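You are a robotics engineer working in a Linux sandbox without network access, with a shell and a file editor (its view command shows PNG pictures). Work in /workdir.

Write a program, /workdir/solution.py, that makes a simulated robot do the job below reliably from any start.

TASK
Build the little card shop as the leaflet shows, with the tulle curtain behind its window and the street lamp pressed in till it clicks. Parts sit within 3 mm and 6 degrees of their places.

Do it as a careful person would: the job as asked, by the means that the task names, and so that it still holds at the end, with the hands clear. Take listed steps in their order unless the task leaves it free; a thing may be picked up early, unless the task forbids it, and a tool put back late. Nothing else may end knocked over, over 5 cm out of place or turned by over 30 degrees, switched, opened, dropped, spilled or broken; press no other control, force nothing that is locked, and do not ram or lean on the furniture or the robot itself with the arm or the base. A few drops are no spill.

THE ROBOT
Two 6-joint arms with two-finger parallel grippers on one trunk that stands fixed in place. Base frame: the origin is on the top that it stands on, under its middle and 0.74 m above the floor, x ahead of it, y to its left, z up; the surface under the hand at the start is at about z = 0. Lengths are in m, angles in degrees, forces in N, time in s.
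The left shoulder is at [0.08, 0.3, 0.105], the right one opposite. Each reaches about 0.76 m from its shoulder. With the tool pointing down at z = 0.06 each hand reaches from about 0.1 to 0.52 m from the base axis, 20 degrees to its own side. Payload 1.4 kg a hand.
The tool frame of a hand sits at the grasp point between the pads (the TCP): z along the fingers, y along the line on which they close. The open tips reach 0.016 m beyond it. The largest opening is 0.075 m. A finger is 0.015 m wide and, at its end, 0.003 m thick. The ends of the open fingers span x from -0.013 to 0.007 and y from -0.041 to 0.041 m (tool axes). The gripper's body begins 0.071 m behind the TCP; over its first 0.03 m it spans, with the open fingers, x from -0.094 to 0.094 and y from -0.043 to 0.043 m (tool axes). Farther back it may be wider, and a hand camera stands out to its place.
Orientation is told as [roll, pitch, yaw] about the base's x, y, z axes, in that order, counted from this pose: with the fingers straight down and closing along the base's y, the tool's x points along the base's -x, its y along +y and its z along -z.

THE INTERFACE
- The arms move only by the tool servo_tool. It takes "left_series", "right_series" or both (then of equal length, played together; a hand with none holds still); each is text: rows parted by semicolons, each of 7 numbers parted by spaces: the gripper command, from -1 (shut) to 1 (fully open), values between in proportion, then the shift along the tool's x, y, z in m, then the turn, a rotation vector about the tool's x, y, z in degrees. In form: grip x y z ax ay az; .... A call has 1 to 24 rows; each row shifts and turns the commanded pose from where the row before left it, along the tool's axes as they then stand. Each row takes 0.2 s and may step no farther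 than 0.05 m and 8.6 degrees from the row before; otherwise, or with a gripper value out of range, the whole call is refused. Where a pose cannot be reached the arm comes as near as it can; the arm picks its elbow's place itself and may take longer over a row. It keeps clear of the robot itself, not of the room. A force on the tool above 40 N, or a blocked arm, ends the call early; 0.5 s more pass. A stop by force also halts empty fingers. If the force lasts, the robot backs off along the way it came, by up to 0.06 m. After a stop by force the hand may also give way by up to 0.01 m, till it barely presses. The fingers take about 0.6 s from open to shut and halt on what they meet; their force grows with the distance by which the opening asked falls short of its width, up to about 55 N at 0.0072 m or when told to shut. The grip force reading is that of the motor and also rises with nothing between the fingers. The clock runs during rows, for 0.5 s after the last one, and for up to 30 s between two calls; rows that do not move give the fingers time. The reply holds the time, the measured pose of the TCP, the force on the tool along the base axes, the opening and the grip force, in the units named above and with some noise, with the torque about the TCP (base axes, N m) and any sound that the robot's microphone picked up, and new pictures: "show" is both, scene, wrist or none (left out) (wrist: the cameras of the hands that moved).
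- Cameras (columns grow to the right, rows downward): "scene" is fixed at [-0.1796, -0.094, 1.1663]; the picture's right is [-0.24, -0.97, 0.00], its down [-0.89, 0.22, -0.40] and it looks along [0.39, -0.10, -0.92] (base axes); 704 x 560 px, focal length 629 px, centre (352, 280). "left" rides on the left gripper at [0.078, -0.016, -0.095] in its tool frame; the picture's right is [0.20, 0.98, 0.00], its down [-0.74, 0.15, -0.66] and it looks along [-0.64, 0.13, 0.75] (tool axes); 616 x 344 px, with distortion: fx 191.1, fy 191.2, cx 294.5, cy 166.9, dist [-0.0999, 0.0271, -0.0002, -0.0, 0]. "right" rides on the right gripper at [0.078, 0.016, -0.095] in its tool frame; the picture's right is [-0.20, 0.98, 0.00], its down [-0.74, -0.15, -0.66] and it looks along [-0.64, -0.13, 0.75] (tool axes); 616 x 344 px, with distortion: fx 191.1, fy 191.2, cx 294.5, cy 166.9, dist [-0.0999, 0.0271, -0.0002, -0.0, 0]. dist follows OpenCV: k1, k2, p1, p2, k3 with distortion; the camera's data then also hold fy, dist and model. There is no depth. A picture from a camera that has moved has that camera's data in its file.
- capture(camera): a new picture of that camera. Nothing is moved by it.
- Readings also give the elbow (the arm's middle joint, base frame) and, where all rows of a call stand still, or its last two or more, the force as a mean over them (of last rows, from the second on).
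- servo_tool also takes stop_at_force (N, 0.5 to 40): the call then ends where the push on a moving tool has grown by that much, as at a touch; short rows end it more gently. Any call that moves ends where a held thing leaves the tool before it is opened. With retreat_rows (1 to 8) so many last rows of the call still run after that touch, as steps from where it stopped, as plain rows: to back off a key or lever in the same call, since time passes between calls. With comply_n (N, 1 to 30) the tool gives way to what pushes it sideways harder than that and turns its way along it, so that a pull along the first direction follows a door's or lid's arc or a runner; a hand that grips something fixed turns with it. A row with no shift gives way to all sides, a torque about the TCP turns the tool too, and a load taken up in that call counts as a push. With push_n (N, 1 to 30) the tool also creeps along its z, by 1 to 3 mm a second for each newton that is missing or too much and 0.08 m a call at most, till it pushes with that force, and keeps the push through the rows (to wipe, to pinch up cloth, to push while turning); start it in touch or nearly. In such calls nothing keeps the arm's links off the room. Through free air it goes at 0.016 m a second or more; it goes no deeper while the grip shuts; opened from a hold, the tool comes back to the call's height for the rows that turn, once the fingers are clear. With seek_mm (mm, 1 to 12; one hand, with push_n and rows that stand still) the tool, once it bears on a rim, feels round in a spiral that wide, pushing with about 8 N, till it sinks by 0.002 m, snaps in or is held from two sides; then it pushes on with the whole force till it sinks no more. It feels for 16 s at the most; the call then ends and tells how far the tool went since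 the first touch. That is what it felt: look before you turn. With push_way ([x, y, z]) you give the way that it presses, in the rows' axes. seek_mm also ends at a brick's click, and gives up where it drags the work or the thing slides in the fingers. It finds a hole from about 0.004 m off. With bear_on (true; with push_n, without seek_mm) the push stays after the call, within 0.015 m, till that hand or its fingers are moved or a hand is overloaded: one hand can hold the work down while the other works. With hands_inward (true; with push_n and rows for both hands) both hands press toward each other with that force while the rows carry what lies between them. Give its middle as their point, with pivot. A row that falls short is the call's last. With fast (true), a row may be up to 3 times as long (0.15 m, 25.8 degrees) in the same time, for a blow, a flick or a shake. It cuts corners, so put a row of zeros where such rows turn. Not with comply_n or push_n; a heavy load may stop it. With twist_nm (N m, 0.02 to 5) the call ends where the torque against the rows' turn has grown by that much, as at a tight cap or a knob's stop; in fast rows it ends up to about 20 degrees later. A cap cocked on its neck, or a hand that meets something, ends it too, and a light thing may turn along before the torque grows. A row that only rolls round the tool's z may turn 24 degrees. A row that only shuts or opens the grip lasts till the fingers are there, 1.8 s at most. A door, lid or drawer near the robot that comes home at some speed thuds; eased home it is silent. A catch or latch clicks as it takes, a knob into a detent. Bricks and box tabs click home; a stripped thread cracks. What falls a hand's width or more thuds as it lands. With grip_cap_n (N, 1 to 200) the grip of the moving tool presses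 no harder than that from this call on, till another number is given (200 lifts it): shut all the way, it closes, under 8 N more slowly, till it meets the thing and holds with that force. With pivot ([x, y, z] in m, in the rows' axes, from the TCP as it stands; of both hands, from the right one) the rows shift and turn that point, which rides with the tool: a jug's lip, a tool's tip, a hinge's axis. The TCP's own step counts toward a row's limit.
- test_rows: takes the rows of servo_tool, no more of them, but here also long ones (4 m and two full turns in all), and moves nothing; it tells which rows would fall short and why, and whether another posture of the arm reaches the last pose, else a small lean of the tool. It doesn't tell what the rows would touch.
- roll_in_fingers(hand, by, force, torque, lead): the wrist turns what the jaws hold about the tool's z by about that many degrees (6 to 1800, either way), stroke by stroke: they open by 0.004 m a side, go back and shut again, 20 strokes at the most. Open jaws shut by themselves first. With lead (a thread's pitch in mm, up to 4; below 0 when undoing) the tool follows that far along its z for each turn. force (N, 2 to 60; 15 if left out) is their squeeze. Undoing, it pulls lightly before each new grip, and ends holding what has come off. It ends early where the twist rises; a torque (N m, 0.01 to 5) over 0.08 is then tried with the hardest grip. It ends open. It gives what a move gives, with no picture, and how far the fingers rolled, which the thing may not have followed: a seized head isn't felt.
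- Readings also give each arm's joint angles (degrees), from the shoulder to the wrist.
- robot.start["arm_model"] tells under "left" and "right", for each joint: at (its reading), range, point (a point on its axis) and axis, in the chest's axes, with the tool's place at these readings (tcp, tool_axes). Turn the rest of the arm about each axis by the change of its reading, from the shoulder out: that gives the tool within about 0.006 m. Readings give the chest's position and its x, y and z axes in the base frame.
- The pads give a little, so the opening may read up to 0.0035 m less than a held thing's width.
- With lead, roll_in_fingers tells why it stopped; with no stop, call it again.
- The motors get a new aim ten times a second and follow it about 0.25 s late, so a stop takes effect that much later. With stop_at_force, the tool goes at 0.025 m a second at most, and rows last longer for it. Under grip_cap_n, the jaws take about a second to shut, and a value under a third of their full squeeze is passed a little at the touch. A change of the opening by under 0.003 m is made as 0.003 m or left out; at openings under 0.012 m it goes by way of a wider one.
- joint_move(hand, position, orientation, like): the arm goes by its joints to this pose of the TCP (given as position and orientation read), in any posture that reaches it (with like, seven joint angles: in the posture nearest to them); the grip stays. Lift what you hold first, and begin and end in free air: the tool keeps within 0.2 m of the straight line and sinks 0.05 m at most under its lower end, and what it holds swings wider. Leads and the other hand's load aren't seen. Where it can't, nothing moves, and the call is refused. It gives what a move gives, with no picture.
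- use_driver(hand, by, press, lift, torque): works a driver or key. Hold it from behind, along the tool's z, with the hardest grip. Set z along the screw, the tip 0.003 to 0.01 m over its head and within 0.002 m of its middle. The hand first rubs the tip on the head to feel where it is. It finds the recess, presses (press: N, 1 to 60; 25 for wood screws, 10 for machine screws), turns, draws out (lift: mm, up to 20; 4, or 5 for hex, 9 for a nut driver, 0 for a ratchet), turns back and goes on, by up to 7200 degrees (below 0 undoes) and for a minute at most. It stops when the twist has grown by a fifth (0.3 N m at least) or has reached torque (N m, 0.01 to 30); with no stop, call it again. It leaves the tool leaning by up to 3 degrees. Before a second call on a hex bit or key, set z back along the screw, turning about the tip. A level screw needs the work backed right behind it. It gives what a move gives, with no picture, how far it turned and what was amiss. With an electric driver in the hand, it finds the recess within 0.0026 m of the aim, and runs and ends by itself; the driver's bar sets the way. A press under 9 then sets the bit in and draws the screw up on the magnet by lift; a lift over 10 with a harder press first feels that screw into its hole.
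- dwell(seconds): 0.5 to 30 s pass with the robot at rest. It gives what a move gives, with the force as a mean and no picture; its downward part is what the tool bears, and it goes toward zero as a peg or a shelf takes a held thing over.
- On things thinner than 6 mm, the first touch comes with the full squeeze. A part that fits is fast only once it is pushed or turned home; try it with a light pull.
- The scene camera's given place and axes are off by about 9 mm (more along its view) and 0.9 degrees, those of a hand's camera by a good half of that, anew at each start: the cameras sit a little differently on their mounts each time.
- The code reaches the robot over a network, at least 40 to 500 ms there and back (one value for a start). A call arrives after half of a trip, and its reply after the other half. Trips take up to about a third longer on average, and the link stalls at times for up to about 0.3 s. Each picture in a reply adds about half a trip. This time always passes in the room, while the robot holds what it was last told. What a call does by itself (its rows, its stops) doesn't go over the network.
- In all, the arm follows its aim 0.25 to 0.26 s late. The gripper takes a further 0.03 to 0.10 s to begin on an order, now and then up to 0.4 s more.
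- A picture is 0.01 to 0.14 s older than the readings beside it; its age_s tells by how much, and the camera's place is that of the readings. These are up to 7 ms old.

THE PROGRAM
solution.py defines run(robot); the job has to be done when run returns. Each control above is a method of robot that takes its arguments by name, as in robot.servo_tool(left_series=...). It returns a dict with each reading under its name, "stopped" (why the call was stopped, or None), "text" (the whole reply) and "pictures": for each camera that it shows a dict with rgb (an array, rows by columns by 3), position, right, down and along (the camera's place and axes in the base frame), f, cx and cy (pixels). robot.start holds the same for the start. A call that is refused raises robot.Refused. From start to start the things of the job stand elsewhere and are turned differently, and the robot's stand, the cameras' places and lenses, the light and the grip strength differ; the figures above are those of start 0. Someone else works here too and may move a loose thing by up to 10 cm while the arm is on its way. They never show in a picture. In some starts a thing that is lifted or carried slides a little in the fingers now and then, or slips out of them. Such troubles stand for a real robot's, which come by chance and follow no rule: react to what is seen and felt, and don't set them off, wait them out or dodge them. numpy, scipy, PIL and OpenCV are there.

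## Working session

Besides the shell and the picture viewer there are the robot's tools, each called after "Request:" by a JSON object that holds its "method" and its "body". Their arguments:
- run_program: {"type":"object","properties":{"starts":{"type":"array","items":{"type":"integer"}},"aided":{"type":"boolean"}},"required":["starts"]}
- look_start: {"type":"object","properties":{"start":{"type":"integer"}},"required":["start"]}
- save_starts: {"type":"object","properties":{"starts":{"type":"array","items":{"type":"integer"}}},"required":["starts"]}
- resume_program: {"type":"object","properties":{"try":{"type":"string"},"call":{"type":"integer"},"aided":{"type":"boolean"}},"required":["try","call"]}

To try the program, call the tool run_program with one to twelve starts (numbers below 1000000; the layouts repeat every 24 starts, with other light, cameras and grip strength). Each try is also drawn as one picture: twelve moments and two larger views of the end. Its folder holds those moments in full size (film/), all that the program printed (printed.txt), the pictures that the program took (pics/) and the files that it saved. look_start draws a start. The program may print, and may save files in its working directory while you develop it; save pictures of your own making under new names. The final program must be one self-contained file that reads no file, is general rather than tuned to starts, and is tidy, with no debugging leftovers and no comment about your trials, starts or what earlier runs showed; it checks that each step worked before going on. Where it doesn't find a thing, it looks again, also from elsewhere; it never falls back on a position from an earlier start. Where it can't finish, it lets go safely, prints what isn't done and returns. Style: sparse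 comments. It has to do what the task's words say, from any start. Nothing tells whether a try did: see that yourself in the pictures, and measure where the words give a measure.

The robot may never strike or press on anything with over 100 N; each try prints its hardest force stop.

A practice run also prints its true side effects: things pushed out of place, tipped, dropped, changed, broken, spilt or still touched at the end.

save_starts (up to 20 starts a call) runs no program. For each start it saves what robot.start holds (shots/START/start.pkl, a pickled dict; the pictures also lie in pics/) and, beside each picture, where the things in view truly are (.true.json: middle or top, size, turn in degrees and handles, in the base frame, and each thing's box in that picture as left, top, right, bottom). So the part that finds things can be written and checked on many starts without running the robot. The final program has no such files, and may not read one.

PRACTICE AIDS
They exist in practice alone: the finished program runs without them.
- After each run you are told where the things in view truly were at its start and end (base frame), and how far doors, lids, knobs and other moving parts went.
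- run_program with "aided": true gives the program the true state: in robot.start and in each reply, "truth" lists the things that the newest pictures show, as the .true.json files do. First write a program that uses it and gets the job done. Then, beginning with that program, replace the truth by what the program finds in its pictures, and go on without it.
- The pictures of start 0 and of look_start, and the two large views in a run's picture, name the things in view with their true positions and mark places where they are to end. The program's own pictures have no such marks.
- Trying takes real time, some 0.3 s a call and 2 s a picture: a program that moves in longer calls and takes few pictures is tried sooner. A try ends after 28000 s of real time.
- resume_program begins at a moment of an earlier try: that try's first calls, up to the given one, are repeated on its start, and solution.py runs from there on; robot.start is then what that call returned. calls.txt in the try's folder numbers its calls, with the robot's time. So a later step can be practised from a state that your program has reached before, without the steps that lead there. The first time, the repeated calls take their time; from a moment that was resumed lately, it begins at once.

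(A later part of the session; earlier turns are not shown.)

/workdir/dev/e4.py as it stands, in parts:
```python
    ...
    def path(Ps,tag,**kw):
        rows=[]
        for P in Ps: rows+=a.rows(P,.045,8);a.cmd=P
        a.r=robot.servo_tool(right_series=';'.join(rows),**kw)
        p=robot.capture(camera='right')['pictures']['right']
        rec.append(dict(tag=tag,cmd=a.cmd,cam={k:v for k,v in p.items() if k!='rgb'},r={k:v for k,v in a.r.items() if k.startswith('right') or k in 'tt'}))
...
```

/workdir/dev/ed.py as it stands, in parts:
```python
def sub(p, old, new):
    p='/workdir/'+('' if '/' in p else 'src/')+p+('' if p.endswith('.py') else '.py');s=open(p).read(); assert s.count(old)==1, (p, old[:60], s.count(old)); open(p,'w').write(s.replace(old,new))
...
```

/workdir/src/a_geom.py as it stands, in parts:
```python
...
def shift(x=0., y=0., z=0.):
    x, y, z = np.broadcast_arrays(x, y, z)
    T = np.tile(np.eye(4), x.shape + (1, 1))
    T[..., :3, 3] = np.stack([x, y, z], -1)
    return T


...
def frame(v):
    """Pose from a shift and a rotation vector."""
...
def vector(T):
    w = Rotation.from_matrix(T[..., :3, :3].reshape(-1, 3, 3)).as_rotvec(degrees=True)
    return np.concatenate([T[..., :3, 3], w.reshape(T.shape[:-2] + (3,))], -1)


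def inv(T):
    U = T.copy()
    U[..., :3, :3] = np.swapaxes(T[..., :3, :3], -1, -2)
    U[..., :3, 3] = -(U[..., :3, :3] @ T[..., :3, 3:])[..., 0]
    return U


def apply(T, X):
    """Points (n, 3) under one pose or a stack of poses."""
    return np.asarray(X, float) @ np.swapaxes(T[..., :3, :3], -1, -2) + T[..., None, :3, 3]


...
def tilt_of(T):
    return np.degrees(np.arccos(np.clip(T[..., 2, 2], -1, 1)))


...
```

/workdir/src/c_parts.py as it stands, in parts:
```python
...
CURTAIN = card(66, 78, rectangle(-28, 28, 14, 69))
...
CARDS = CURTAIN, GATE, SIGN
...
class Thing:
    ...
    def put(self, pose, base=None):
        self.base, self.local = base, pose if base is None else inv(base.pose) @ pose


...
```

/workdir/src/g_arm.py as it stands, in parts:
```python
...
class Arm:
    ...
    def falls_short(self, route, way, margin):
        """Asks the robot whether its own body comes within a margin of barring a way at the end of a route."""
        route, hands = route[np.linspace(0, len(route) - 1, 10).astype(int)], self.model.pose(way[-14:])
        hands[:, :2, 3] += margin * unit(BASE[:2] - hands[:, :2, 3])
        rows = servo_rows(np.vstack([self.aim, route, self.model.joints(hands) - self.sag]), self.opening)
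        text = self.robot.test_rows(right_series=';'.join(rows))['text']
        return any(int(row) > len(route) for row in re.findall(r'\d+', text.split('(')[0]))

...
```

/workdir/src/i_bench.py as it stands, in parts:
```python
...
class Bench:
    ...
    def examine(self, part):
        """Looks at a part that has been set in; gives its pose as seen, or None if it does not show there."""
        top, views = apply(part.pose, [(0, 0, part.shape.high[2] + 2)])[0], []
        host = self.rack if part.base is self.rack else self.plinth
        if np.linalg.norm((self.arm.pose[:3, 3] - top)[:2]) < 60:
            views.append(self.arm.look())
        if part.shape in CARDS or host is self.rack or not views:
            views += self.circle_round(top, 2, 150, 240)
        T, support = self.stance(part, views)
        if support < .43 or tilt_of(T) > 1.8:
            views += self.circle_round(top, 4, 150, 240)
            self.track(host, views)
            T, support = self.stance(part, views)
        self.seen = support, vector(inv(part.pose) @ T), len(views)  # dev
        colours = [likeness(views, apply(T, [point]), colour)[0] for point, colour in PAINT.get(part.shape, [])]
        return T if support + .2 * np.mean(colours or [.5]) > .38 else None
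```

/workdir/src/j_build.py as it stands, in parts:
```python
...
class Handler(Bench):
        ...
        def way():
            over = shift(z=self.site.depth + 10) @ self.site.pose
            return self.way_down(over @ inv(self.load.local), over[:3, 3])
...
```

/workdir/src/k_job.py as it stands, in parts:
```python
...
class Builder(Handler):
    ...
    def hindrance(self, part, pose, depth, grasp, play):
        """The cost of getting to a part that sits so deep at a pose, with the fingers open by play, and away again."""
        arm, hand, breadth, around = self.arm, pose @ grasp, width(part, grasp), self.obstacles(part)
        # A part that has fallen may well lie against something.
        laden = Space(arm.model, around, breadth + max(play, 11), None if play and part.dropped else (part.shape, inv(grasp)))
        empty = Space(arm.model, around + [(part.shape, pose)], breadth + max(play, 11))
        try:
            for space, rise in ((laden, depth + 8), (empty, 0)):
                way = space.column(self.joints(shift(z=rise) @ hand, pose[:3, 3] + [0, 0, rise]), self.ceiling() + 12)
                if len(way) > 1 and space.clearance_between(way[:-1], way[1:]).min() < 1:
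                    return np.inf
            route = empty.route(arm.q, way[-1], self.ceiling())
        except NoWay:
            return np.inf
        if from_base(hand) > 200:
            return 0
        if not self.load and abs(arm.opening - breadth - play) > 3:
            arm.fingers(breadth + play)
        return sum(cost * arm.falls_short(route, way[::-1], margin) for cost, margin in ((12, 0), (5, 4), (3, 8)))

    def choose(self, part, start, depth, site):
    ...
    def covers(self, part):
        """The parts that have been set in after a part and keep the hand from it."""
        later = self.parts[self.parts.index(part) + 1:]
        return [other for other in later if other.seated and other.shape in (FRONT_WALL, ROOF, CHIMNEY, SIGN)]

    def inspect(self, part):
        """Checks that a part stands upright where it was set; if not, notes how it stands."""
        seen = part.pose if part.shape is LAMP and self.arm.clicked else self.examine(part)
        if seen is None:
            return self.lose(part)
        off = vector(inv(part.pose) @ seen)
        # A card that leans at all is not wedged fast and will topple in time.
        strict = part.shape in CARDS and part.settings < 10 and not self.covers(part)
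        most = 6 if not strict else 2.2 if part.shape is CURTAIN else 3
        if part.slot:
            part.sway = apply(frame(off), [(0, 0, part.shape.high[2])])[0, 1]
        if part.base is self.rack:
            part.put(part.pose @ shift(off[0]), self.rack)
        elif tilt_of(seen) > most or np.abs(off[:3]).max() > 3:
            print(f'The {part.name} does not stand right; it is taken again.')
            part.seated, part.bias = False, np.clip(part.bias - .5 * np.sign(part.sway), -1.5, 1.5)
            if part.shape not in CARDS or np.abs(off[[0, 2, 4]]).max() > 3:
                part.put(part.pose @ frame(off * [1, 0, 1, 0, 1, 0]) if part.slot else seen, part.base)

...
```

```bash
cd /workdir && python - <<'E'
import sys;sys.path.insert(0,'dev')
from ed import *
sub('k_job',"""        off = vector(inv(part.pose) @ seen)
        # A card that leans at all is not wedged fast and will topple in time.
        strict = part.shape in CARDS and part.settings < 10 and not self.covers(part)
        most = 6 if not strict else 2.2 if part.shape is CURTAIN else 3
        if part.slot:
            part.sway = apply(frame(off), [(0, 0, part.shape.high[2])])[0, 1]
        if part.base is self.rack:
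            part.put(part.pose @ shift(off[0]), self.rack)
        elif tilt_of(seen) > most or np.abs(off[:3]).max() > 3:
""","""        off, height = vector(inv(part.pose) @ seen), part.shape.high[2]
        if part.slot:
            part.sway = apply(frame(off), [(0, 0, height)])[0, 1]
        # A card that leans at all is not wedged fast and will topple in time.
        strict = part.shape in CARDS and part.settings < 10 and not self.covers(part)
        leans = strict and np.degrees(abs(part.sway) / height) > (2.1 if part.shape is CURTAIN else 3)
        if part.base is self.rack:
            part.put(part.pose @ shift(off[0]), self.rack)
        elif leans or tilt_of(seen) > 6 or np.abs(off[:3]).max() > 3:
""")
sub('i_bench',"if support < .43 or tilt_of(T) > 1.8:","if support < .43 or tilt_of(T) > 1.8 or np.abs(T - part.pose)[:3, 3].max() > 1.8:")
sub('k_job',"""        return sum(cost * arm.falls_short(route, way[::-1], margin) for cost, margin in ((12, 0), (5, 4), (3, 8)))
""","""        costs = (cost for margin, cost in ((8, 0), (4, 3), (0, 8)) if not arm.falls_short(route, way[::-1], margin))
        return next(costs, 20)
""")
E
./mk.sh dev/hook.py dev/x6.py; cat src/c_parts.py src/h_plan.py
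```

```text
2304 solution.py


# ---------------------------------------------------------------- the kit

FLOOR, POST_TOP, RAIL_TOP, RACK_FLOOR, RIDGE, LANTERN = 16., 101., 18., 6., 46., 63.
UP = (0, 0, 1)
POSTS = list(itertools.product((-72, 72), (-22, 62)))
SOCKETS = [oblong(-53.5, -14.5, 23.5, 44.5, FLOOR), oblong(-7.5, 59.5, -10, -6, FLOOR),
           oblong(-58.5, -17.5, -41, -37, FLOOR), circle(11.5, FLOOR, 26, 14),
           circle(10.5, FLOOR, 6, -58), circle(10.5, FLOOR, 46, -58), circle(9.5, FLOOR, -80, -60)]


def rectangle(x0, x1, z0, z1):
    return [(x0, z0), (x1, z0), (x1, z1), (x0, z1)]


def arch(radius, centre, x=0.):
    a = np.linspace(0, np.pi, 13)
    return [(x - radius, 0), (x + radius, 0), *zip(x + radius * np.cos(a), centre + radius * np.sin(a))]


def card(width, height, *openings):
    return Shape([panel(rectangle(-width / 2, width / 2, 0, height))],
                 [(upright(m, side * 1.5), (0, side, 0)) for m in openings for side in (1, -1)], step=2)


PLINTH = Shape([box(-100, 100, -80, 80, 0, FLOOR)]
               + [box(x - 7, x + 7, y - 7, y + 7, FLOOR, POST_TOP) for x, y in POSTS],
               [(outline, UP) for outline in SOCKETS], step=3)
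RACK = Shape([box(-88, 88, -130, 130, 0, RACK_FLOOR)]
             + [box(-80, 80, y - 8, y + 8, RACK_FLOOR, RAIL_TOP) for y in span(112, 56)],
             [(oblong(-80, 80, y - 2, y + 2, RAIL_TOP), UP) for y in span(112, 56)], step=4)
REAR_WALL, SIDE_WALL, SIGN = card(137, 84), card(77, 84), card(56, 36)
FRONT_WALL = card(137, 84, arch(16, 45, -38), rectangle(-4, 56, 14, 68))
CURTAIN = card(66, 78, rectangle(-28, 28, 14, 69))
GATE = Shape([panel(arch(20, 48))])
CARDS = CURTAIN, GATE, SIGN
COUNTER = Shape([box(-19, 19, -10, 10, 0, 34)])
CHIMNEY = Shape([box(-9, 9, -9, 9, 0, 34)])
DRESS_FORM = Shape([lathe((11, 0), (11, 7), (2.5, 10), (2.5, 19.5), (13, 19.5), (11.3, 30), (7.2, 42),
                          (9.7, 54), (9.5, 60.6), (2.5, 64), (2.5, 70))])
LAMP = Shape([lathe((9, 0), (9, 12), (3.8, 16.7), (3.8, 55.3), (6.6, 55.3), (7.4, 68.3), (8.7, 68.3), (.3, 76))])
POT = Shape([lathe((10, 0), (10, 14), (11.7, 18), (11.7, 23), (9.7, 28)), lathe((.3, 31.7), (.3, 32))])
ROOF = Shape([np.array([oblong(-85, 85, -55, 55, 0), oblong(-85, 85, -55, 55, 6),
                        oblong(-56, 56, -18, 18, 30)]), box(-52, 52, -15, 15, 30, RIDGE)],
             [(oblong(-44.5, 12.5, -2, 2, RIDGE), UP), (oblong(25.5, 44.5, -9.5, 9.5, RIDGE), UP)], step=2)

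# What the hand keeps out of: the leaflets, the scene camera's pole and the arm's own foot.
ROOM = Shape([np.array([oblong(x, 700, -1000, 500, z) for x, z in ((515, 0), (515, 60), (640, 280))]),
              box(-60, 55, -55, 55, 0, 500)], step=20)
ARM_FOOT = Shape([lathe((42, 0), (42, 150)) + BASE, box(-40, 40, -102, 102, 0, 8) + BASE], step=8)
UPPER_ARM = Shape([box(-26, 26, -26, 26, 40, 290)], step=20)
CAMERA = Shape([box(-10, 100, -5, 38, -140, -85)], step=8)


@functools.cache
def hand_shape(gap):
    """The fingers at an opening and the gripper's body, in the tool's frame."""
    sections = [(-70, -92, 23), (-60, -84, 23), (-48, -68, 23), (-25, -41, 12.5), (-11, -26, 7.5), (15, -7, 3)]
    fingers = [np.array([oblong(back, 6, *sorted([side * gap / 2, side * (gap / 2 + thick)]), z)
                         for z, back, thick in sections]) for side in (1, -1)]
    return Shape(fingers + [box(-96, 6, -44, 44, -101, -69), box(-80, -10, -35, 35, -200, -101)], step=3)


# Shade, redness and blueness (logarithms, against the bare table), then the spread of each.
RED, BRICK = (-1.2, 1, .25, .5, .3, .2), (-1.05, .42, -.25, .3, .15, .25)
SLATE, BLACK = (-.85, .1, .1, .2, .07, .07), (-1.45, .08, .03, .45, .12, .15)
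IRON, GLOW = (-1.6, -.03, 0, .5, .1, .15), (-.15, .02, -.35, .3, .08, .15)
CLAY, ROSE = (-1.05, .5, -.45, .3, .15, .35), (-1.05, .4, .26, .6, .22, .13)
GREY, PALE = (-.5, -.01, .19, .35, .05, .05), (0, -.05, .16, .2, .05, .05)
PINK, GREEN = (-.47, .2, .11, .2, .12, .07), (-.43, -.1, -.03, .2, .12, .07)
WOOD, HOLE = (-.35, .15, -.2, .25, .07, .13), (-1.7, .1, .2, .6, .17, .1)
BRASS = (-.1, .28, 0, .4, .2, .15)


def dots(colour, xs, ys, zs):
    return [(point, colour) for point in grid(xs, ys, zs)]


PAINT = {
    PLINTH: dots(PALE, [-40, -15, 26, 75], [-68], [FLOOR]),
    RACK: dots(WOOD, [-84, 84], [-126, -84, -28, 28, 84, 126], [RACK_FLOOR]),
    REAR_WALL: dots(PINK, [-55, -20, 20, 55], [0], [54]),
    SIDE_WALL: dots(GREEN, [-20, 20], [0], [54]),
    COUNTER: dots(RED, [-15, 0, 15], [0], [10, 32]),
    CHIMNEY: dots(BRICK, [0], [0], [6, 16]) + dots(SLATE, [0], [0], [33]),
    DRESS_FORM: dots(BLACK, [0], [0], [4, 25, 42, 56]),
    LAMP: dots(IRON, [0], [0], [6, 25, 42]) + dots(GLOW, [0], [0], [61]),
    POT: dots(CLAY, [0], [0], [4, 14]) + dots(ROSE, [0], [0], [28]),
    ROOF: (dots(GREY, [-45, -30, 0, 18], [-9, 9], [RIDGE]) + dots(HOLE, [35], [0], [RIDGE])
           + dots(PALE, [-70, 0, 70], [-40, 40], [15])),
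}
# What tells the top from the bottom.
TOP_MARKS = {COUNTER: (grid([0], [-10, 10], [15.4, 26.2]), BRASS), POT: (circle(4, 30, sides=6), ROSE)}


# For parts that may fall over: how they come to lie, and at what heights they are gripped then.
ON_END, ON_FACE, ON_HEAD = turn('y', 90), turn('x', 90), turn('y', 180)
FALLEN = {COUNTER: ([ON_END, ON_FACE], [22, 26, 17, 12]), CHIMNEY: ([ON_END], [22, 26, 17, 12]),
          POT: ([turn('y', 85), ON_HEAD], [20, 17, 12]), DRESS_FORM: ([turn('y', 95)], [56, 25, 4]),
          LAMP: ([ON_END], [66, 6])}


def resting(shape, R):
    """The pose of a shape that is turned by R and rests on the table with its middle over the origin."""
    corners = apply(R, shape.corners)
    return shift(*-(corners.min(0) + corners.max(0))[:2] / 2, -corners[:, 2].min()) @ R


def attitudes(shape):
    """The ways in which a shape can rest, upright first."""
    return [EYE] + [resting(shape, R) for R in FALLEN.get(shape, [[]])[0]]


def jams(shape, side):
    """Poses of a card that has one corner in its slot and rides on the rim with the other."""
    out, lean = grid(range(1, 17, 2), span(12, 2)).T
    half = shape.high[0]
    return (shift(z=4) @ turn('x', lean) @ shift(side * (half - out), 0, -4)
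            @ turn('y', side * np.degrees(np.arctan2(8, 2 * half - out))) @ shift(-side * half))


class Thing:
    """Something that rests on the table, on another thing or in the hand; turns: its symmetry."""

    def __init__(self, name, shape, turns=1):
        self.name, self.shape, self.turns, self.round = name, shape, turns, turns > 4
        self.base, self.local, self.dropped = None, None, False

    @property
    def pose(self):
        return self.local if self.base is None else self.base.pose @ self.local

    @property
    def middle(self):
        return apply(self.pose, [self.shape.middle])[0]

    def put(self, pose, base=None):
        self.base, self.local = base, pose if base is None else inv(base.pose) @ pose


class Site:
    """A place for a part: where it enters its host (None: the table), and how far it goes in."""

    def __init__(self, host, mouth, depth, attitude=EYE):
        self.host, self.mouth, self.depth, self.attitude = host, mouth, depth, attitude
        self.local = shift(*mouth) @ shift(z=-depth) @ attitude

    @property
    def pose(self):
        return self.local if self.host is None else self.host.pose @ self.local

    def turned(self, angle):
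        return Site(self.host, self.mouth, self.depth, self.attitude @ turn('z', angle))


class Part(Thing):
    """A piece of the kit; holds: the (x, z) at which it may be gripped, best first.

    A card is noted as upright in its slot; sway tells how far its top leans out of that.
    """

    def __init__(self, name, shape, turns, home, holds, slot=None):
        super().__init__(name, shape, turns)
        self.home, self.holds, self.slot = home, np.array(holds), slot
        self.seated, self.settings, self.failures, self.sway, self.bias = False, 0, [], 0, 0

    @property
    def play(self):
        """By how much the fingers open wider than the part to pick it up."""
        return max(20, 2 * abs(self.sway) + 9)

    @property
    def depth(self):
        """How deep it sits in what carries it."""
        return next((site.depth for site in (self.home, self.slot) if site and site.host is self.base), 0)


def kit(plinth, rack):
    """The parts in the leaflet's order."""
    def floor(x, y):
        return Site(plinth, (x, y, FLOOR), 8)

    def grooves(x, y, yaw=0):
        return Site(plinth, (x, y, POST_TOP), POST_TOP - FLOOR, turn('z', yaw))

    def slot(x, y):
        return Site(rack, (x, y, RAIL_TOP), RAIL_TOP - RACK_FLOOR)
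    roof = Part('roof', ROOF, 1, Site(plinth, (0, 20, POST_TOP), 6), grid([0, 15, -15], [47]))
    side = grid([0, 10, -10], [70, 77])
    front = [(-17, 76), (0, 80), (-17, 67), (-17, 58), (-32, 76), (20, 80)]
    return [
        Part('counter', COUNTER, 2, floor(-34, 34), grid([0, 7], [31, 36])),
        Part('dress form', DRESS_FORM, 24, floor(26, 14), [(0, 54), (0, 63)]),
        Part('curtain', CURTAIN, 2, floor(26, -8), grid([18, -18], [77]), slot(40, -112)),
        Part('rear wall', REAR_WALL, 2, grooves(0, 62), grid([0, 20, -20], [66, 76, 56]), slot(0, 112)),
        Part('left wall', SIDE_WALL, 2, grooves(-72, 20, 90), side, slot(-40, 0)),
        Part('right wall', SIDE_WALL, 2, grooves(72, 20, 90), side, slot(40, -56)),
        Part('gate', GATE, 2, floor(-38, -39), [(0, 60)], slot(-50, -112)),
        Part('front wall', FRONT_WALL, 1, grooves(0, -22), front, slot(0, 56)),
        Part('left pot', POT, 24, floor(6, -58), [(0, 27)]),
        Part('right pot', POT, 24, floor(46, -58), [(0, 27)]),
        Part('lamp', LAMP, 24, floor(-80, -60), [(0, 23), (0, LANTERN)]),
        roof,
        Part('chimney', CHIMNEY, 4, Site(roof, (35, 0, RIDGE), 8), grid([0], [28, 33])),
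        Part('sign', SIGN, 2, Site(roof, (-16, 0, RIDGE), 8), grid([0, 10, -10], [31, 34]), slot(-45, -56)),
    ]


# ---------------------------------------------------------------- choosing a grasp

def by_tips(pose):
    """Tells whether only the fingertips can get at a part: it has fallen, or stands right at the arm's foot."""
    return bool(fallen(pose) or from_base(pose) < 82)


def grasps(part, tips):
    """Poses of the TCP in a part's frame, the side and tilt of each, and how poor a hold each is."""
    step = 15 if part.round else 90 if part.shape in (COUNTER, CHIMNEY) else 180
    holds = grid([0], FALLEN[part.shape][1], [0]) if tips else np.c_[part.holds, [0] * len(part.holds)]
    if tips and part.shape.high[2] < 40:
        holds = np.vstack([holds, grid([0], [part.shape.high[2] / 2], [-90, 90])])
    side, tilt, k = grid(range(0, 360, step), span(175 if tips else 55, 5), range(len(holds))).T
    ways = np.c_[side, tilt, holds[k.astype(int)]]
    side, tilt, x, z, endwise = ways[(ways[:, 4] == 0) | (np.abs(tilt) <= step / 2)].T
    cost = np.hypot((x - x[0]) / 25, (z - z[0]) / 8).clip(max=5) + (2 * (endwise != 0) if tips else (tilt / 25) ** 2)
    if part.shape is LAMP and not tips:
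        cost += (z < LANTERN) * (tilt / 10) ** 2
    hands = turn('z', side) @ turn('x', endwise) @ turn('y', tilt) @ DOWN
    return shift(x, 0, z) @ hands @ shift(z=-11 * tips), side, tilt, cost


def width(part, grasp):
    """The part's breadth between the fingers."""
    corners = part.shape.corners
    gripped = corners[corners[:, 2] > min(grasp[2, 3] - 14, corners[:, 2].max() - 1)]
    return 2 * np.abs(apply(inv(grasp), gripped)[:, 1]).max()


def site_cost(model, obstacles, part, site, poses, rise, play):
    """How awkward each grasp is for a part at a site, with the fingers open by play."""
    sites, hands = shift(z=[0, rise]) @ site, site @ poses
    q, lean = within_reach(model, sites[:, None] @ poses, sites[:, None, :3, 3], 4)
    cost = 2 * np.exp(-model.room(q).min(0).clip(0) / 3) + 2 * lean[0] + lean[1] + (hands[:, 2, 1] / .25) ** 2
    cost += 3 * (1 - model.room(q + np.sign(q) * [0, 0, 0, 0, 0, 4]).min(0)).clip(0)
    cost[np.isnan(q).any((0, 2)) | (hands[:, 2, 2] > -.5) | (np.abs(hands[:, 2, 1]) > .4)] = np.inf
    gaps = np.round([width(part, G) + play for G in poses])
    for gap in np.unique(gaps):
        k, space = (gaps == gap) & np.isfinite(cost), Space(model, obstacles, gap)
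        if k.any():
            clear = np.minimum(space.clearance(q[0, k]), space.height(hands[k]))
            cost[k] += np.where(clear > 1, 6 * np.exp(-clear.clip(0) / 2.5), np.inf)
            cost[k] += (30 - space.from_foot(q[0, k])) / 4
    return cost


def rank_grasps(model, obstacles, part, start, depth, site):
    """(cost, grasp, site) for the ways to carry a part from start, where it sits that deep, to a site; best first."""
    poses, side, tilt, cost = grasps(part, by_tips(start))
    for grasp in part.failures:
        cost += 4 * (np.linalg.norm(vector(inv(grasp) @ poses), axis=1) < 12)
    take = cost + site_cost(model, obstacles, part, start, poses, depth + 6, part.play)
    if np.isinf(take).all():
        return []
    if part.shape is LAMP and site.depth:
        # It goes in held by its foot, with the fingertips just over the floor.
        leave = site_cost(model, obstacles, part, shift(z=6) @ site.pose, poses, 6, 11)
        leave[poses[:, 2, 3] == LANTERN] = np.inf
    else:
        leave = site_cost(model, obstacles, part, site.pose, poses, site.depth + 4, 11)
    i, j = np.flatnonzero(np.isfinite(take)), np.flatnonzero(np.isfinite(leave))
    i, j = (index[k] for index, k in zip((i, j), np.nonzero(tilt[i, None] == tilt[j])))
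    spin = side[j] - side[i]
    same = (spin * part.turns % 360 == 0) & (np.abs(turn('z', spin) @ poses[i] - poses[j]).max((1, 2)) < .1)
    i, j, spin = i[same], j[same], spin[same]
    best = np.argsort(take[i] + leave[j])
    best = best[np.sort(np.unique(i[best], return_index=True)[1])][:200]
    return [(take[i[k]] + leave[j[k]], poses[i[k]], site.turned(spin[k])) for k in best]
```

Request:
{"method": "run_program", "body": {"starts": [104,105,106,107,108,109,110,111], "aided": true}}

```text
start 104: the program ran to its end; ended at 2241 s after 1350 calls; force stops 0; side effects: none; picture: runs/066_start104/film.png
truly, at the start (base frame, m): shop plinth middle [0.331, -0.431, 0.051], turned -6.0 degrees; striped rear wall middle [0.435, -0.175, 0.048], turned -90.0 degrees; short side wall middle [0.267, -0.215, 0.048], turned -90.0 degrees; short side wall middle [0.323, -0.135, 0.048], turned -90.0 degrees; shop front wall middle [0.379, -0.175, 0.048], turned -90.0 degrees; tulle curtain middle [0.211, -0.215, 0.045], turned -90.0 degrees; arched gate middle [0.21, -0.125, 0.04], turned -90.0 degrees; little dress form middle [0.099, -0.497, 0.035], turned -52.0 degrees; little shop counter middle [0.056, -0.584, 0.017], turned 4.0 degrees; little rose pot middle [0.355, -0.295, 0.016], turned -101.0 degrees; little rose pot middle [0.188, -0.522, 0.016], turned 76.0 degrees; lattice roof middle [0.381, -0.678, 0.023], turned -81.0 degrees; roof sign middle [0.266, -0.13, 0.024], turned -90.0 degrees; brick chimney middle [0.242, -0.647, 0.017], turned 78.0 degrees; little street lamp middle [0.158, -0.689, 0.038], turned 80.0 degrees; blue house page middle [0.37, 0.245, 0.005], turned -92.0 degrees
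truly, at the end (base frame, m): shop plinth middle [0.331, -0.43, 0.051], turned -6.0 degrees; striped rear wall middle [0.339, -0.368, 0.058], turned 174.0 degrees; short side wall middle [0.405, -0.419, 0.058], turned 84.0 degrees; short side wall middle [0.262, -0.402, 0.058], turned 84.0 degrees; shop front wall middle [0.328, -0.452, 0.058], turned -6.0 degrees; tulle curtain middle [0.357, -0.441, 0.047], turned 173.0 degrees; arched gate middle [0.289, -0.465, 0.042], turned 175.0 degrees; little dress form middle [0.358, -0.419, 0.043], turned -88.0 degrees; little shop counter middle [0.301, -0.393, 0.025], turned 174.0 degrees; little rose pot middle [0.37, -0.493, 0.024], turned 88.0 degrees; little rose pot middle [0.331, -0.489, 0.024], turned 70.0 degrees; lattice roof middle [0.334, -0.411, 0.118], turned -5.0 degrees; roof sign middle [0.318, -0.409, 0.149], turned 176.0 degrees; brick chimney middle [0.368, -0.414, 0.148], turned 175.0 degrees; little street lamp middle [0.245, -0.481, 0.046], turned -33.0 degrees; blue house page middle [0.37, 0.245, 0.005], turned -92.0 degrees

start 105: the program ran to its end; ended at 1347 s after 752 calls; force stops 0; side effects: none; picture: runs/066_start105/film.png
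truly, at the start (base frame, m): shop plinth middle [0.214, -0.43, 0.051], turned 85.0 degrees; striped rear wall middle [0.422, -0.192, 0.048], turned -83.0 degrees; short side wall middle [0.26, -0.251, 0.048], turned -83.0 degrees; short side wall middle [0.306, -0.165, 0.048], turned -83.0 degrees; shop front wall middle [0.367, -0.199, 0.048], turned -83.0 degrees; tulle curtain middle [0.204, -0.258, 0.045], turned -83.0 degrees; arched gate middle [0.193, -0.168, 0.04], turned -83.0 degrees; little dress form middle [0.432, -0.353, 0.035], turned 96.0 degrees; little shop counter middle [0.253, -0.611, 0.017], turned 20.0 degrees; little rose pot middle [0.388, -0.504, 0.016], turned 126.0 degrees; little rose pot middle [0.193, -0.672, 0.016], turned -58.0 degrees; lattice roof middle [0.377, -0.656, 0.023], turned 96.0 degrees; roof sign middle [0.249, -0.167, 0.024], turned -83.0 degrees; brick chimney middle [0.106, -0.619, 0.017], turned 105.0 degrees; little street lamp middle [0.237, -0.72, 0.038], turned 117.0 degrees; blue house page middle [0.37, 0.245, 0.005], turned -92.0 degrees
truly, at the end (base frame, m): shop plinth middle [0.214, -0.43, 0.051], turned 85.0 degrees; striped rear wall middle [0.153, -0.424, 0.058], turned 85.0 degrees; shop front wall middle [0.236, -0.431, 0.058], turned 85.0 degrees; tulle curtain middle [0.225, -0.404, 0.047], turned -95.0 degrees; arched gate middle [0.249, -0.471, 0.042], turned -96.0 degrees; little rose pot middle [0.272, -0.429, 0.024], turned 61.0 degrees; little rose pot middle [0.276, -0.39, 0.024], turned 102.0 degrees; lattice roof middle [0.194, -0.428, 0.118], turned 86.0 degrees; roof sign middle [0.193, -0.444, 0.149], turned 86.0 degrees; brick chimney middle [0.197, -0.393, 0.148], turned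 -94.0 degrees; little street lamp middle [0.266, -0.515, 0.046], turned 37.0 degrees; blue house page middle [0.37, 0.245, 0.005], turned -92.0 degrees; scrapbook leaflet middle [0.579, 0.38, 0.133], turned -90.0 degrees; back cover middle [0.23, 0.38, 0.035], turned -90.0 degrees; shop-front cover middle [0.218, 0.2, 0.006], turned -88.0 degrees; pink house page middle [0.37, 0.515, 0.005], turned -88.0 degrees

start 106: the program ran to its end; ended at 1459 s after 870 calls; force stops 0; side effects: none; picture: runs/066_start106/film.png
truly, at the start (base frame, m): shop plinth middle [0.335, -0.303, 0.051], turned -83.0 degrees; striped rear wall middle [0.404, -0.082, 0.048], turned -90.0 degrees; short side wall middle [0.236, -0.123, 0.048], turned -90.0 degrees; short side wall middle [0.292, -0.043, 0.048], turned -90.0 degrees; shop front wall middle [0.348, -0.083, 0.048], turned -90.0 degrees; tulle curtain middle [0.18, -0.123, 0.045], turned -90.0 degrees; arched gate middle [0.178, -0.033, 0.04], turned -90.0 degrees; little dress form middle [0.134, -0.412, 0.035], turned -51.0 degrees; little shop counter middle [0.229, -0.509, 0.017], turned 165.0 degrees; little rose pot middle [0.108, -0.644, 0.016], turned 75.0 degrees; little rose pot middle [0.172, -0.462, 0.016], turned -80.0 degrees; lattice roof middle [0.384, -0.57, 0.023], turned -81.0 degrees; roof sign middle [0.234, -0.038, 0.024], turned -90.0 degrees; brick chimney middle [0.205, -0.397, 0.017], turned -136.0 degrees; little street lamp middle [0.277, -0.634, 0.038], turned 67.0 degrees; blue house page middle [0.37, 0.345, 0.005], turned -92.0 degrees
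truly, at the end (base frame, m): shop plinth middle [0.335, -0.303, 0.051], turned -84.0 degrees; striped rear wall middle [0.397, -0.296, 0.058], turned -84.0 degrees; short side wall middle [0.362, -0.372, 0.058], turned -174.0 degrees; short side wall middle [0.347, -0.229, 0.058], turned -174.0 degrees; shop front wall middle [0.313, -0.305, 0.058], turned -84.0 degrees; tulle curtain middle [0.33, -0.33, 0.047], turned 95.0 degrees; arched gate middle [0.292, -0.27, 0.042], turned 97.0 degrees; little rose pot middle [0.278, -0.314, 0.024], turned 127.0 degrees; little rose pot middle [0.282, -0.354, 0.024], turned 91.0 degrees; lattice roof middle [0.355, -0.3, 0.118], turned -83.0 degrees; roof sign middle [0.353, -0.284, 0.149], turned -82.0 degrees; brick chimney middle [0.358, -0.334, 0.148], turned -173.0 degrees; little street lamp middle [0.267, -0.229, 0.046], turned -42.0 degrees; blue house page middle [0.37, 0.345, 0.005], turned -92.0 degrees; brass thumb nut middle [0.27, 0.18, 0.006], turned 90.0 degrees; shop-front cover middle [0.218, 0.3, 0.006], turned -88.0 degrees

start 107: the program ran to its end; ended at 1358 s after 772 calls; force stops 0; side effects: none; picture: runs/066_start107/film.png
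truly, at the start (base frame, m): shop plinth middle [0.132, -0.477, 0.051], turned -176.0 degrees; striped rear wall middle [0.425, -0.223, 0.048], turned -100.0 degrees; short side wall middle [0.253, -0.233, 0.048], turned -100.0 degrees; short side wall middle [0.322, -0.164, 0.048], turned -100.0 degrees; shop front wall middle [0.37, -0.213, 0.048], turned -100.0 degrees; tulle curtain middle [0.198, -0.223, 0.045], turned -100.0 degrees; arched gate middle [0.212, -0.134, 0.04], turned -100.0 degrees; little dress form middle [0.324, -0.545, 0.035], turned 112.0 degrees; little shop counter middle [0.377, -0.6, 0.017], turned 103.0 degrees; little rose pot middle [0.399, -0.4, 0.016], turned -37.0 degrees; little rose pot middle [0.069, -0.646, 0.016], turned 105.0 degrees; lattice roof middle [0.388, -0.728, 0.023], turned -176.0 degrees; roof sign middle [0.267, -0.149, 0.024], turned -100.0 degrees; brick chimney middle [0.313, -0.429, 0.017], turned -14.0 degrees; little street lamp middle [0.206, -0.692, 0.038], turned 98.0 degrees; blue house page middle [0.37, 0.245, 0.005], turned -92.0 degrees
truly, at the end (base frame, m): shop plinth middle [0.126, -0.498, 0.051], turned -179.0 degrees; striped rear wall middle [0.127, -0.56, 0.058], turned -179.0 degrees; short side wall middle [0.055, -0.518, 0.058], turned 91.0 degrees; arched gate middle [0.164, -0.458, 0.042], turned 2.0 degrees; little rose pot middle [0.079, -0.441, 0.024], turned -82.0 degrees; little rose pot middle [0.119, -0.439, 0.024], turned -10.0 degrees; lattice roof middle [0.126, -0.518, 0.118], turned 180.0 degrees; roof sign middle [0.142, -0.518, 0.149], turned 179.0 degrees; brick chimney middle [0.09, -0.517, 0.148], turned 0.0 degrees; little street lamp middle [0.205, -0.436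, 0.046], turned 99.0 degrees; blue house page middle [0.37, 0.245, 0.005], turned -92.0 degrees; scrapbook leaflet middle [0.579, 0.38, 0.133], turned -90.0 degrees; back cover middle [0.23, 0.38, 0.035], turned -90.0 degrees; shop-front cover middle [0.218, 0.2, 0.006], turned -88.0 degrees; pink house page middle [0.37, 0.515, 0.005], turned -88.0 degrees; brass thumb nut middle [0.27, 0.08, 0.006], turned 90.0 degrees

start 108: the program ran to its end; ended at 1405 s after 800 calls; force stops 0; side effects: none; picture: runs/066_start108/film.png
truly, at the start (base frame, m): shop plinth middle [0.334, -0.369, 0.051], turned 99.0 degrees; striped rear wall middle [0.357, -0.094, 0.048], turned -79.0 degrees; short side wall middle [0.2, -0.166, 0.048], turned -79.0 degrees; short side wall middle [0.24, -0.076, 0.048], turned -79.0 degrees; shop front wall middle [0.302, -0.105, 0.048], turned -79.0 degrees; tulle curtain middle [0.145, -0.177, 0.045], turned -79.0 degrees; arched gate middle [0.126, -0.089, 0.04], turned -79.0 degrees; little dress form middle [0.355, -0.542, 0.035], turned -26.0 degrees; little shop counter middle [0.16, -0.627, 0.017], turned 163.0 degrees; little rose pot middle [0.434, -0.155, 0.016], turned -84.0 degrees; little rose pot middle [0.166, -0.528, 0.016], turned -15.0 degrees; lattice roof middle [0.404, -0.667, 0.023], turned 83.0 degrees; roof sign middle [0.182, -0.083, 0.024], turned -79.0 degrees; brick chimney middle [0.463, -0.427, 0.017], turned -75.0 degrees; little street lamp middle [0.242, -0.62, 0.038], turned 92.0 degrees; blue house page middle [0.37, 0.345, 0.005], turned -92.0 degrees
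truly, at the end (base frame, m): shop plinth middle [0.334, -0.368, 0.051], turned 98.0 degrees; striped rear wall middle [0.273, -0.377, 0.058], turned 98.0 degrees; shop front wall middle [0.356, -0.365, 0.058], turned 98.0 degrees; tulle curtain middle [0.338, -0.341, 0.047], turned -82.0 degrees; arched gate middle [0.378, -0.4, 0.042], turned -80.0 degrees; little rose pot middle [0.39, -0.354, 0.024], turned -167.0 degrees; little rose pot middle [0.385, -0.315, 0.024], turned 157.0 degrees; lattice roof middle [0.314, -0.371, 0.118], turned 99.0 degrees; roof sign middle [0.316, -0.386, 0.149], turned -80.0 degrees; brick chimney middle [0.308, -0.337, 0.148], turned 9.0 degrees; little street lamp middle [0.404, -0.439, 0.046], turned -113.0 degrees; blue house page middle [0.37, 0.345, 0.005], turned -92.0 degrees; card shop leaflet middle [0.591, -0.32, 0.133], turned -90.0 degrees; brass thumb nut middle [0.27, 0.18, 0.006], turned 90.0 degrees; shop-front cover middle [0.218, 0.3, 0.006], turned -88.0 degrees; wooden spacer bead middle [0.218, 0.19, 0.005], turned 90.0 degrees

start 109: the program ran to its end; ended at 963 s after 642 calls; force stops 0; side effects: none; picture: runs/066_start109/film.png
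truly, at the start (base frame, m): shop plinth middle [0.293, -0.381, 0.051], turned 180.0 degrees; striped rear wall middle [0.36, -0.118, 0.048], turned -86.0 degrees; short side wall middle [0.195, -0.168, 0.048], turned -86.0 degrees; short side wall middle [0.245, -0.085, 0.048], turned -86.0 degrees; shop front wall middle [0.304, -0.121, 0.048], turned -86.0 degrees; tulle curtain middle [0.139, -0.171, 0.045], turned -86.0 degrees; arched gate middle [0.132, -0.082, 0.04], turned -86.0 degrees; little dress form middle [0.202, -0.498, 0.035], turned 89.0 degrees; little shop counter middle [0.158, -0.549, 0.017], turned -147.0 degrees; little rose pot middle [0.439, -0.253, 0.016], turned -157.0 degrees; little rose pot middle [0.104, -0.547, 0.016], turned -58.0 degrees; lattice roof middle [0.356, -0.628, 0.023], turned 92.0 degrees; roof sign middle [0.188, -0.083, 0.024], turned -86.0 degrees; brick chimney middle [0.099, -0.483, 0.017], turned 58.0 degrees; little street lamp middle [0.221, -0.658, 0.038], turned 72.0 degrees; blue house page middle [0.37, 0.295, 0.005], turned -92.0 degrees
truly, at the end (base frame, m): shop plinth middle [0.293, -0.381, 0.051], turned 179.0 degrees; shop front wall middle [0.294, -0.359, 0.058], turned 179.0 degrees; tulle curtain middle [0.267, -0.373, 0.047], turned 179.0 degrees; arched gate middle [0.331, -0.343, 0.042], turned -179.0 degrees; little rose pot middle [0.288, -0.324, 0.024], turned -172.0 degrees; little rose pot middle [0.247, -0.323, 0.024], turned 17.0 degrees; lattice roof middle [0.293, -0.401, 0.118], turned 178.0 degrees; roof sign middle [0.309, -0.402, 0.149], turned 178.0 degrees; brick chimney middle [0.258, -0.4, 0.148], turned 88.0 degrees; little street lamp middle [0.374, -0.322, 0.046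], turned 99.0 degrees; blue house page middle [0.37, 0.295, 0.005], turned -92.0 degrees; shop-front cover middle [0.218, 0.25, 0.006], turned -88.0 degrees; scrapbook leaflet middle [0.579, 0.43, 0.133], turned -90.0 degrees; brass thumb nut middle [0.27, 0.13, 0.006], turned 90.0 degrees; back cover middle [0.23, 0.43, 0.035], turned -90.0 degrees; wooden spacer bead middle [0.218, 0.14, 0.005], turned 90.0 degrees

start 110: the program ran to its end; ended at 1162 s after 770 calls; force stops 0; side effects: none; picture: runs/066_start110/film.png
truly, at the start (base frame, m): shop plinth middle [0.3, -0.352, 0.051], turned 84.0 degrees; striped rear wall middle [0.428, -0.115, 0.048], turned -101.0 degrees; short side wall middle [0.256, -0.121, 0.048], turned -101.0 degrees; short side wall middle [0.327, -0.054, 0.048], turned -101.0 degrees; shop front wall middle [0.374, -0.104, 0.048], turned -101.0 degrees; tulle curtain middle [0.201, -0.11, 0.045], turned -101.0 degrees; arched gate middle [0.217, -0.021, 0.04], turned -101.0 degrees; little dress form middle [0.457, -0.283, 0.035], turned -130.0 degrees; little shop counter middle [0.149, -0.429, 0.017], turned 40.0 degrees; little rose pot middle [0.446, -0.353, 0.016], turned -65.0 degrees; little rose pot middle [0.22, -0.555, 0.016], turned -166.0 degrees; lattice roof middle [0.401, -0.57, 0.023], turned -101.0 degrees; roof sign middle [0.271, -0.037, 0.024], turned -101.0 degrees; little street lamp middle [0.18, -0.514, 0.038], turned 90.0 degrees; blue house page middle [0.37, 0.345, 0.005], turned -92.0 degrees; card shop leaflet middle [0.601, -0.279, 0.133], turned -89.0 degrees
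truly, at the end (base frame, m): shop plinth middle [0.3, -0.351, 0.051], turned 84.0 degrees; striped rear wall middle [0.238, -0.345, 0.058], turned 84.0 degrees; shop front wall middle [0.322, -0.354, 0.058], turned 84.0 degrees; tulle curtain middle [0.311, -0.326, 0.047], turned -97.0 degrees; arched gate middle [0.334, -0.394, 0.042], turned -95.0 degrees; little dress form middle [0.288, -0.324, 0.043], turned -120.0 degrees; little rose pot middle [0.362, -0.312, 0.024], turned -161.0 degrees; little rose pot middle [0.358, -0.352, 0.024], turned -157.0 degrees; lattice roof middle [0.28, -0.349, 0.118], turned 83.0 degrees; roof sign middle [0.278, -0.366, 0.149], turned 82.0 degrees; brick chimney middle [0.284, -0.315, 0.148], turned -97.0 degrees; little street lamp middle [0.351, -0.437, 0.046], turned 109.0 degrees; blue house page middle [0.37, 0.345, 0.005], turned -92.0 degrees; brass thumb nut middle [0.27, 0.18, 0.006], turned 90.0 degrees; shop-front cover middle [0.218, 0.3, 0.006], turned -88.0 degrees; wooden spacer bead middle [0.218, 0.19, 0.005], turned 90.0 degrees

start 111: the program ran to its end; ended at 1161 s after 764 calls; force stops 0; side effects: none; picture: runs/066_start111/film.png
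truly, at the start (base frame, m): shop plinth middle [0.282, -0.385, 0.051], turned 8.0 degrees; striped rear wall middle [0.407, -0.185, 0.048], turned -89.0 degrees; short side wall middle [0.24, -0.226, 0.048], turned -89.0 degrees; short side wall middle [0.295, -0.146, 0.048], turned -89.0 degrees; shop front wall middle [0.351, -0.185, 0.048], turned -89.0 degrees; tulle curtain middle [0.184, -0.227, 0.045], turned -89.0 degrees; little dress form middle [0.043, -0.624, 0.035], turned 74.0 degrees; little shop counter middle [0.377, -0.722, 0.017], turned 162.0 degrees; little rose pot middle [0.07, -0.48, 0.016], turned -83.0 degrees; little rose pot middle [0.303, -0.56, 0.016], turned -71.0 degrees; lattice roof middle [0.405, -0.597, 0.023], turned -83.0 degrees; roof sign middle [0.238, -0.141, 0.024], turned -89.0 degrees; brick chimney middle [0.005, -0.734, 0.017], turned -146.0 degrees; little street lamp middle [0.27, -0.686, 0.038], turned 112.0 degrees; blue house page middle [0.37, 0.245, 0.005], turned -92.0 degrees; slotted panel stand middle [0.294, -0.186, 0.009], turned -89.0 degrees
truly, at the end (base frame, m): shop plinth middle [0.282, -0.386, 0.051], turned 9.0 degrees; short side wall middle [0.35, -0.355, 0.058], turned 99.0 degrees; short side wall middle [0.208, -0.376, 0.058], turned 99.0 degrees; shop front wall middle [0.285, -0.408, 0.058], turned 9.0 degrees; tulle curtain middle [0.309, -0.39, 0.047], turned -171.0 degrees; arched gate middle [0.25, -0.43, 0.042], turned -173.0 degrees; little dress form middle [0.305, -0.368, 0.043], turned 67.0 degrees; little rose pot middle [0.296, -0.442, 0.024], turned -120.0 degrees; little rose pot middle [0.336, -0.436, 0.024], turned 176.0 degrees; lattice roof middle [0.28, -0.366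, 0.118], turned 10.0 degrees; roof sign middle [0.264, -0.368, 0.149], turned -170.0 degrees; brick chimney middle [0.314, -0.36, 0.148], turned -80.0 degrees; little street lamp middle [0.212, -0.457, 0.046], turned -1.0 degrees; blue house page middle [0.37, 0.245, 0.005], turned -92.0 degrees; scrapbook leaflet middle [0.579, 0.38, 0.133], turned -90.0 degrees; back cover middle [0.23, 0.38, 0.035], turned -90.0 degrees
```

```bash
cd /workdir; python dev/sum.py 066 | cut -c1-1200; cp -r src /tmp/src_run066
```

```text
start104 curtain x7 | left pot x5 | BAD chimney [2, -1, 0] t0 | The sign redo | T:sign: the roof is not where it was. | T:sign: the roof is nowhere to be seen. | Stopping: the sign could not be set in. | Not done: sign. | t 2238.5 MB 1423 cpu 153
start105 BAD curtain [0, -7, 0] t11 | The curtain redo | The shop is built. | t 1346.0 MB 380 cpu 55
start106 BAD curtain [0, -7, 0] t11 | The curtain redo | BAD curtain [-1, 2, 0] t4 | The curtain redo | BAD curtain [0, -7, 0] t11 | The curtain redo | chimney x4 | The shop is built. | t 1457.8 MB 383 cpu 63
start107 slid counter[-0.5 7. -4.25] | gate x4 | slid front wall[ 0. 0.5 -2.25] | T:chimney: the chimney is not where it was. | The shop is built. | t 1357.2 MB 377 cpu 58
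start108 The sign redo | BAD sign [-1, 3, 2] t0 | The sign redo | The shop is built. | t 1404.0 MB 377 cpu 57
start109 slid roof[ 0.5 5. -1. ] | The shop is built. | t 962.1 MB 378 cpu 48
start110 The shop is built. | t 1161.1 MB 379 cpu 95
start111 BAD curtain [0, -7, 0] t11 | The curtain redo | The shop is built. | t 1160.4 MB 378 cpu 54
```

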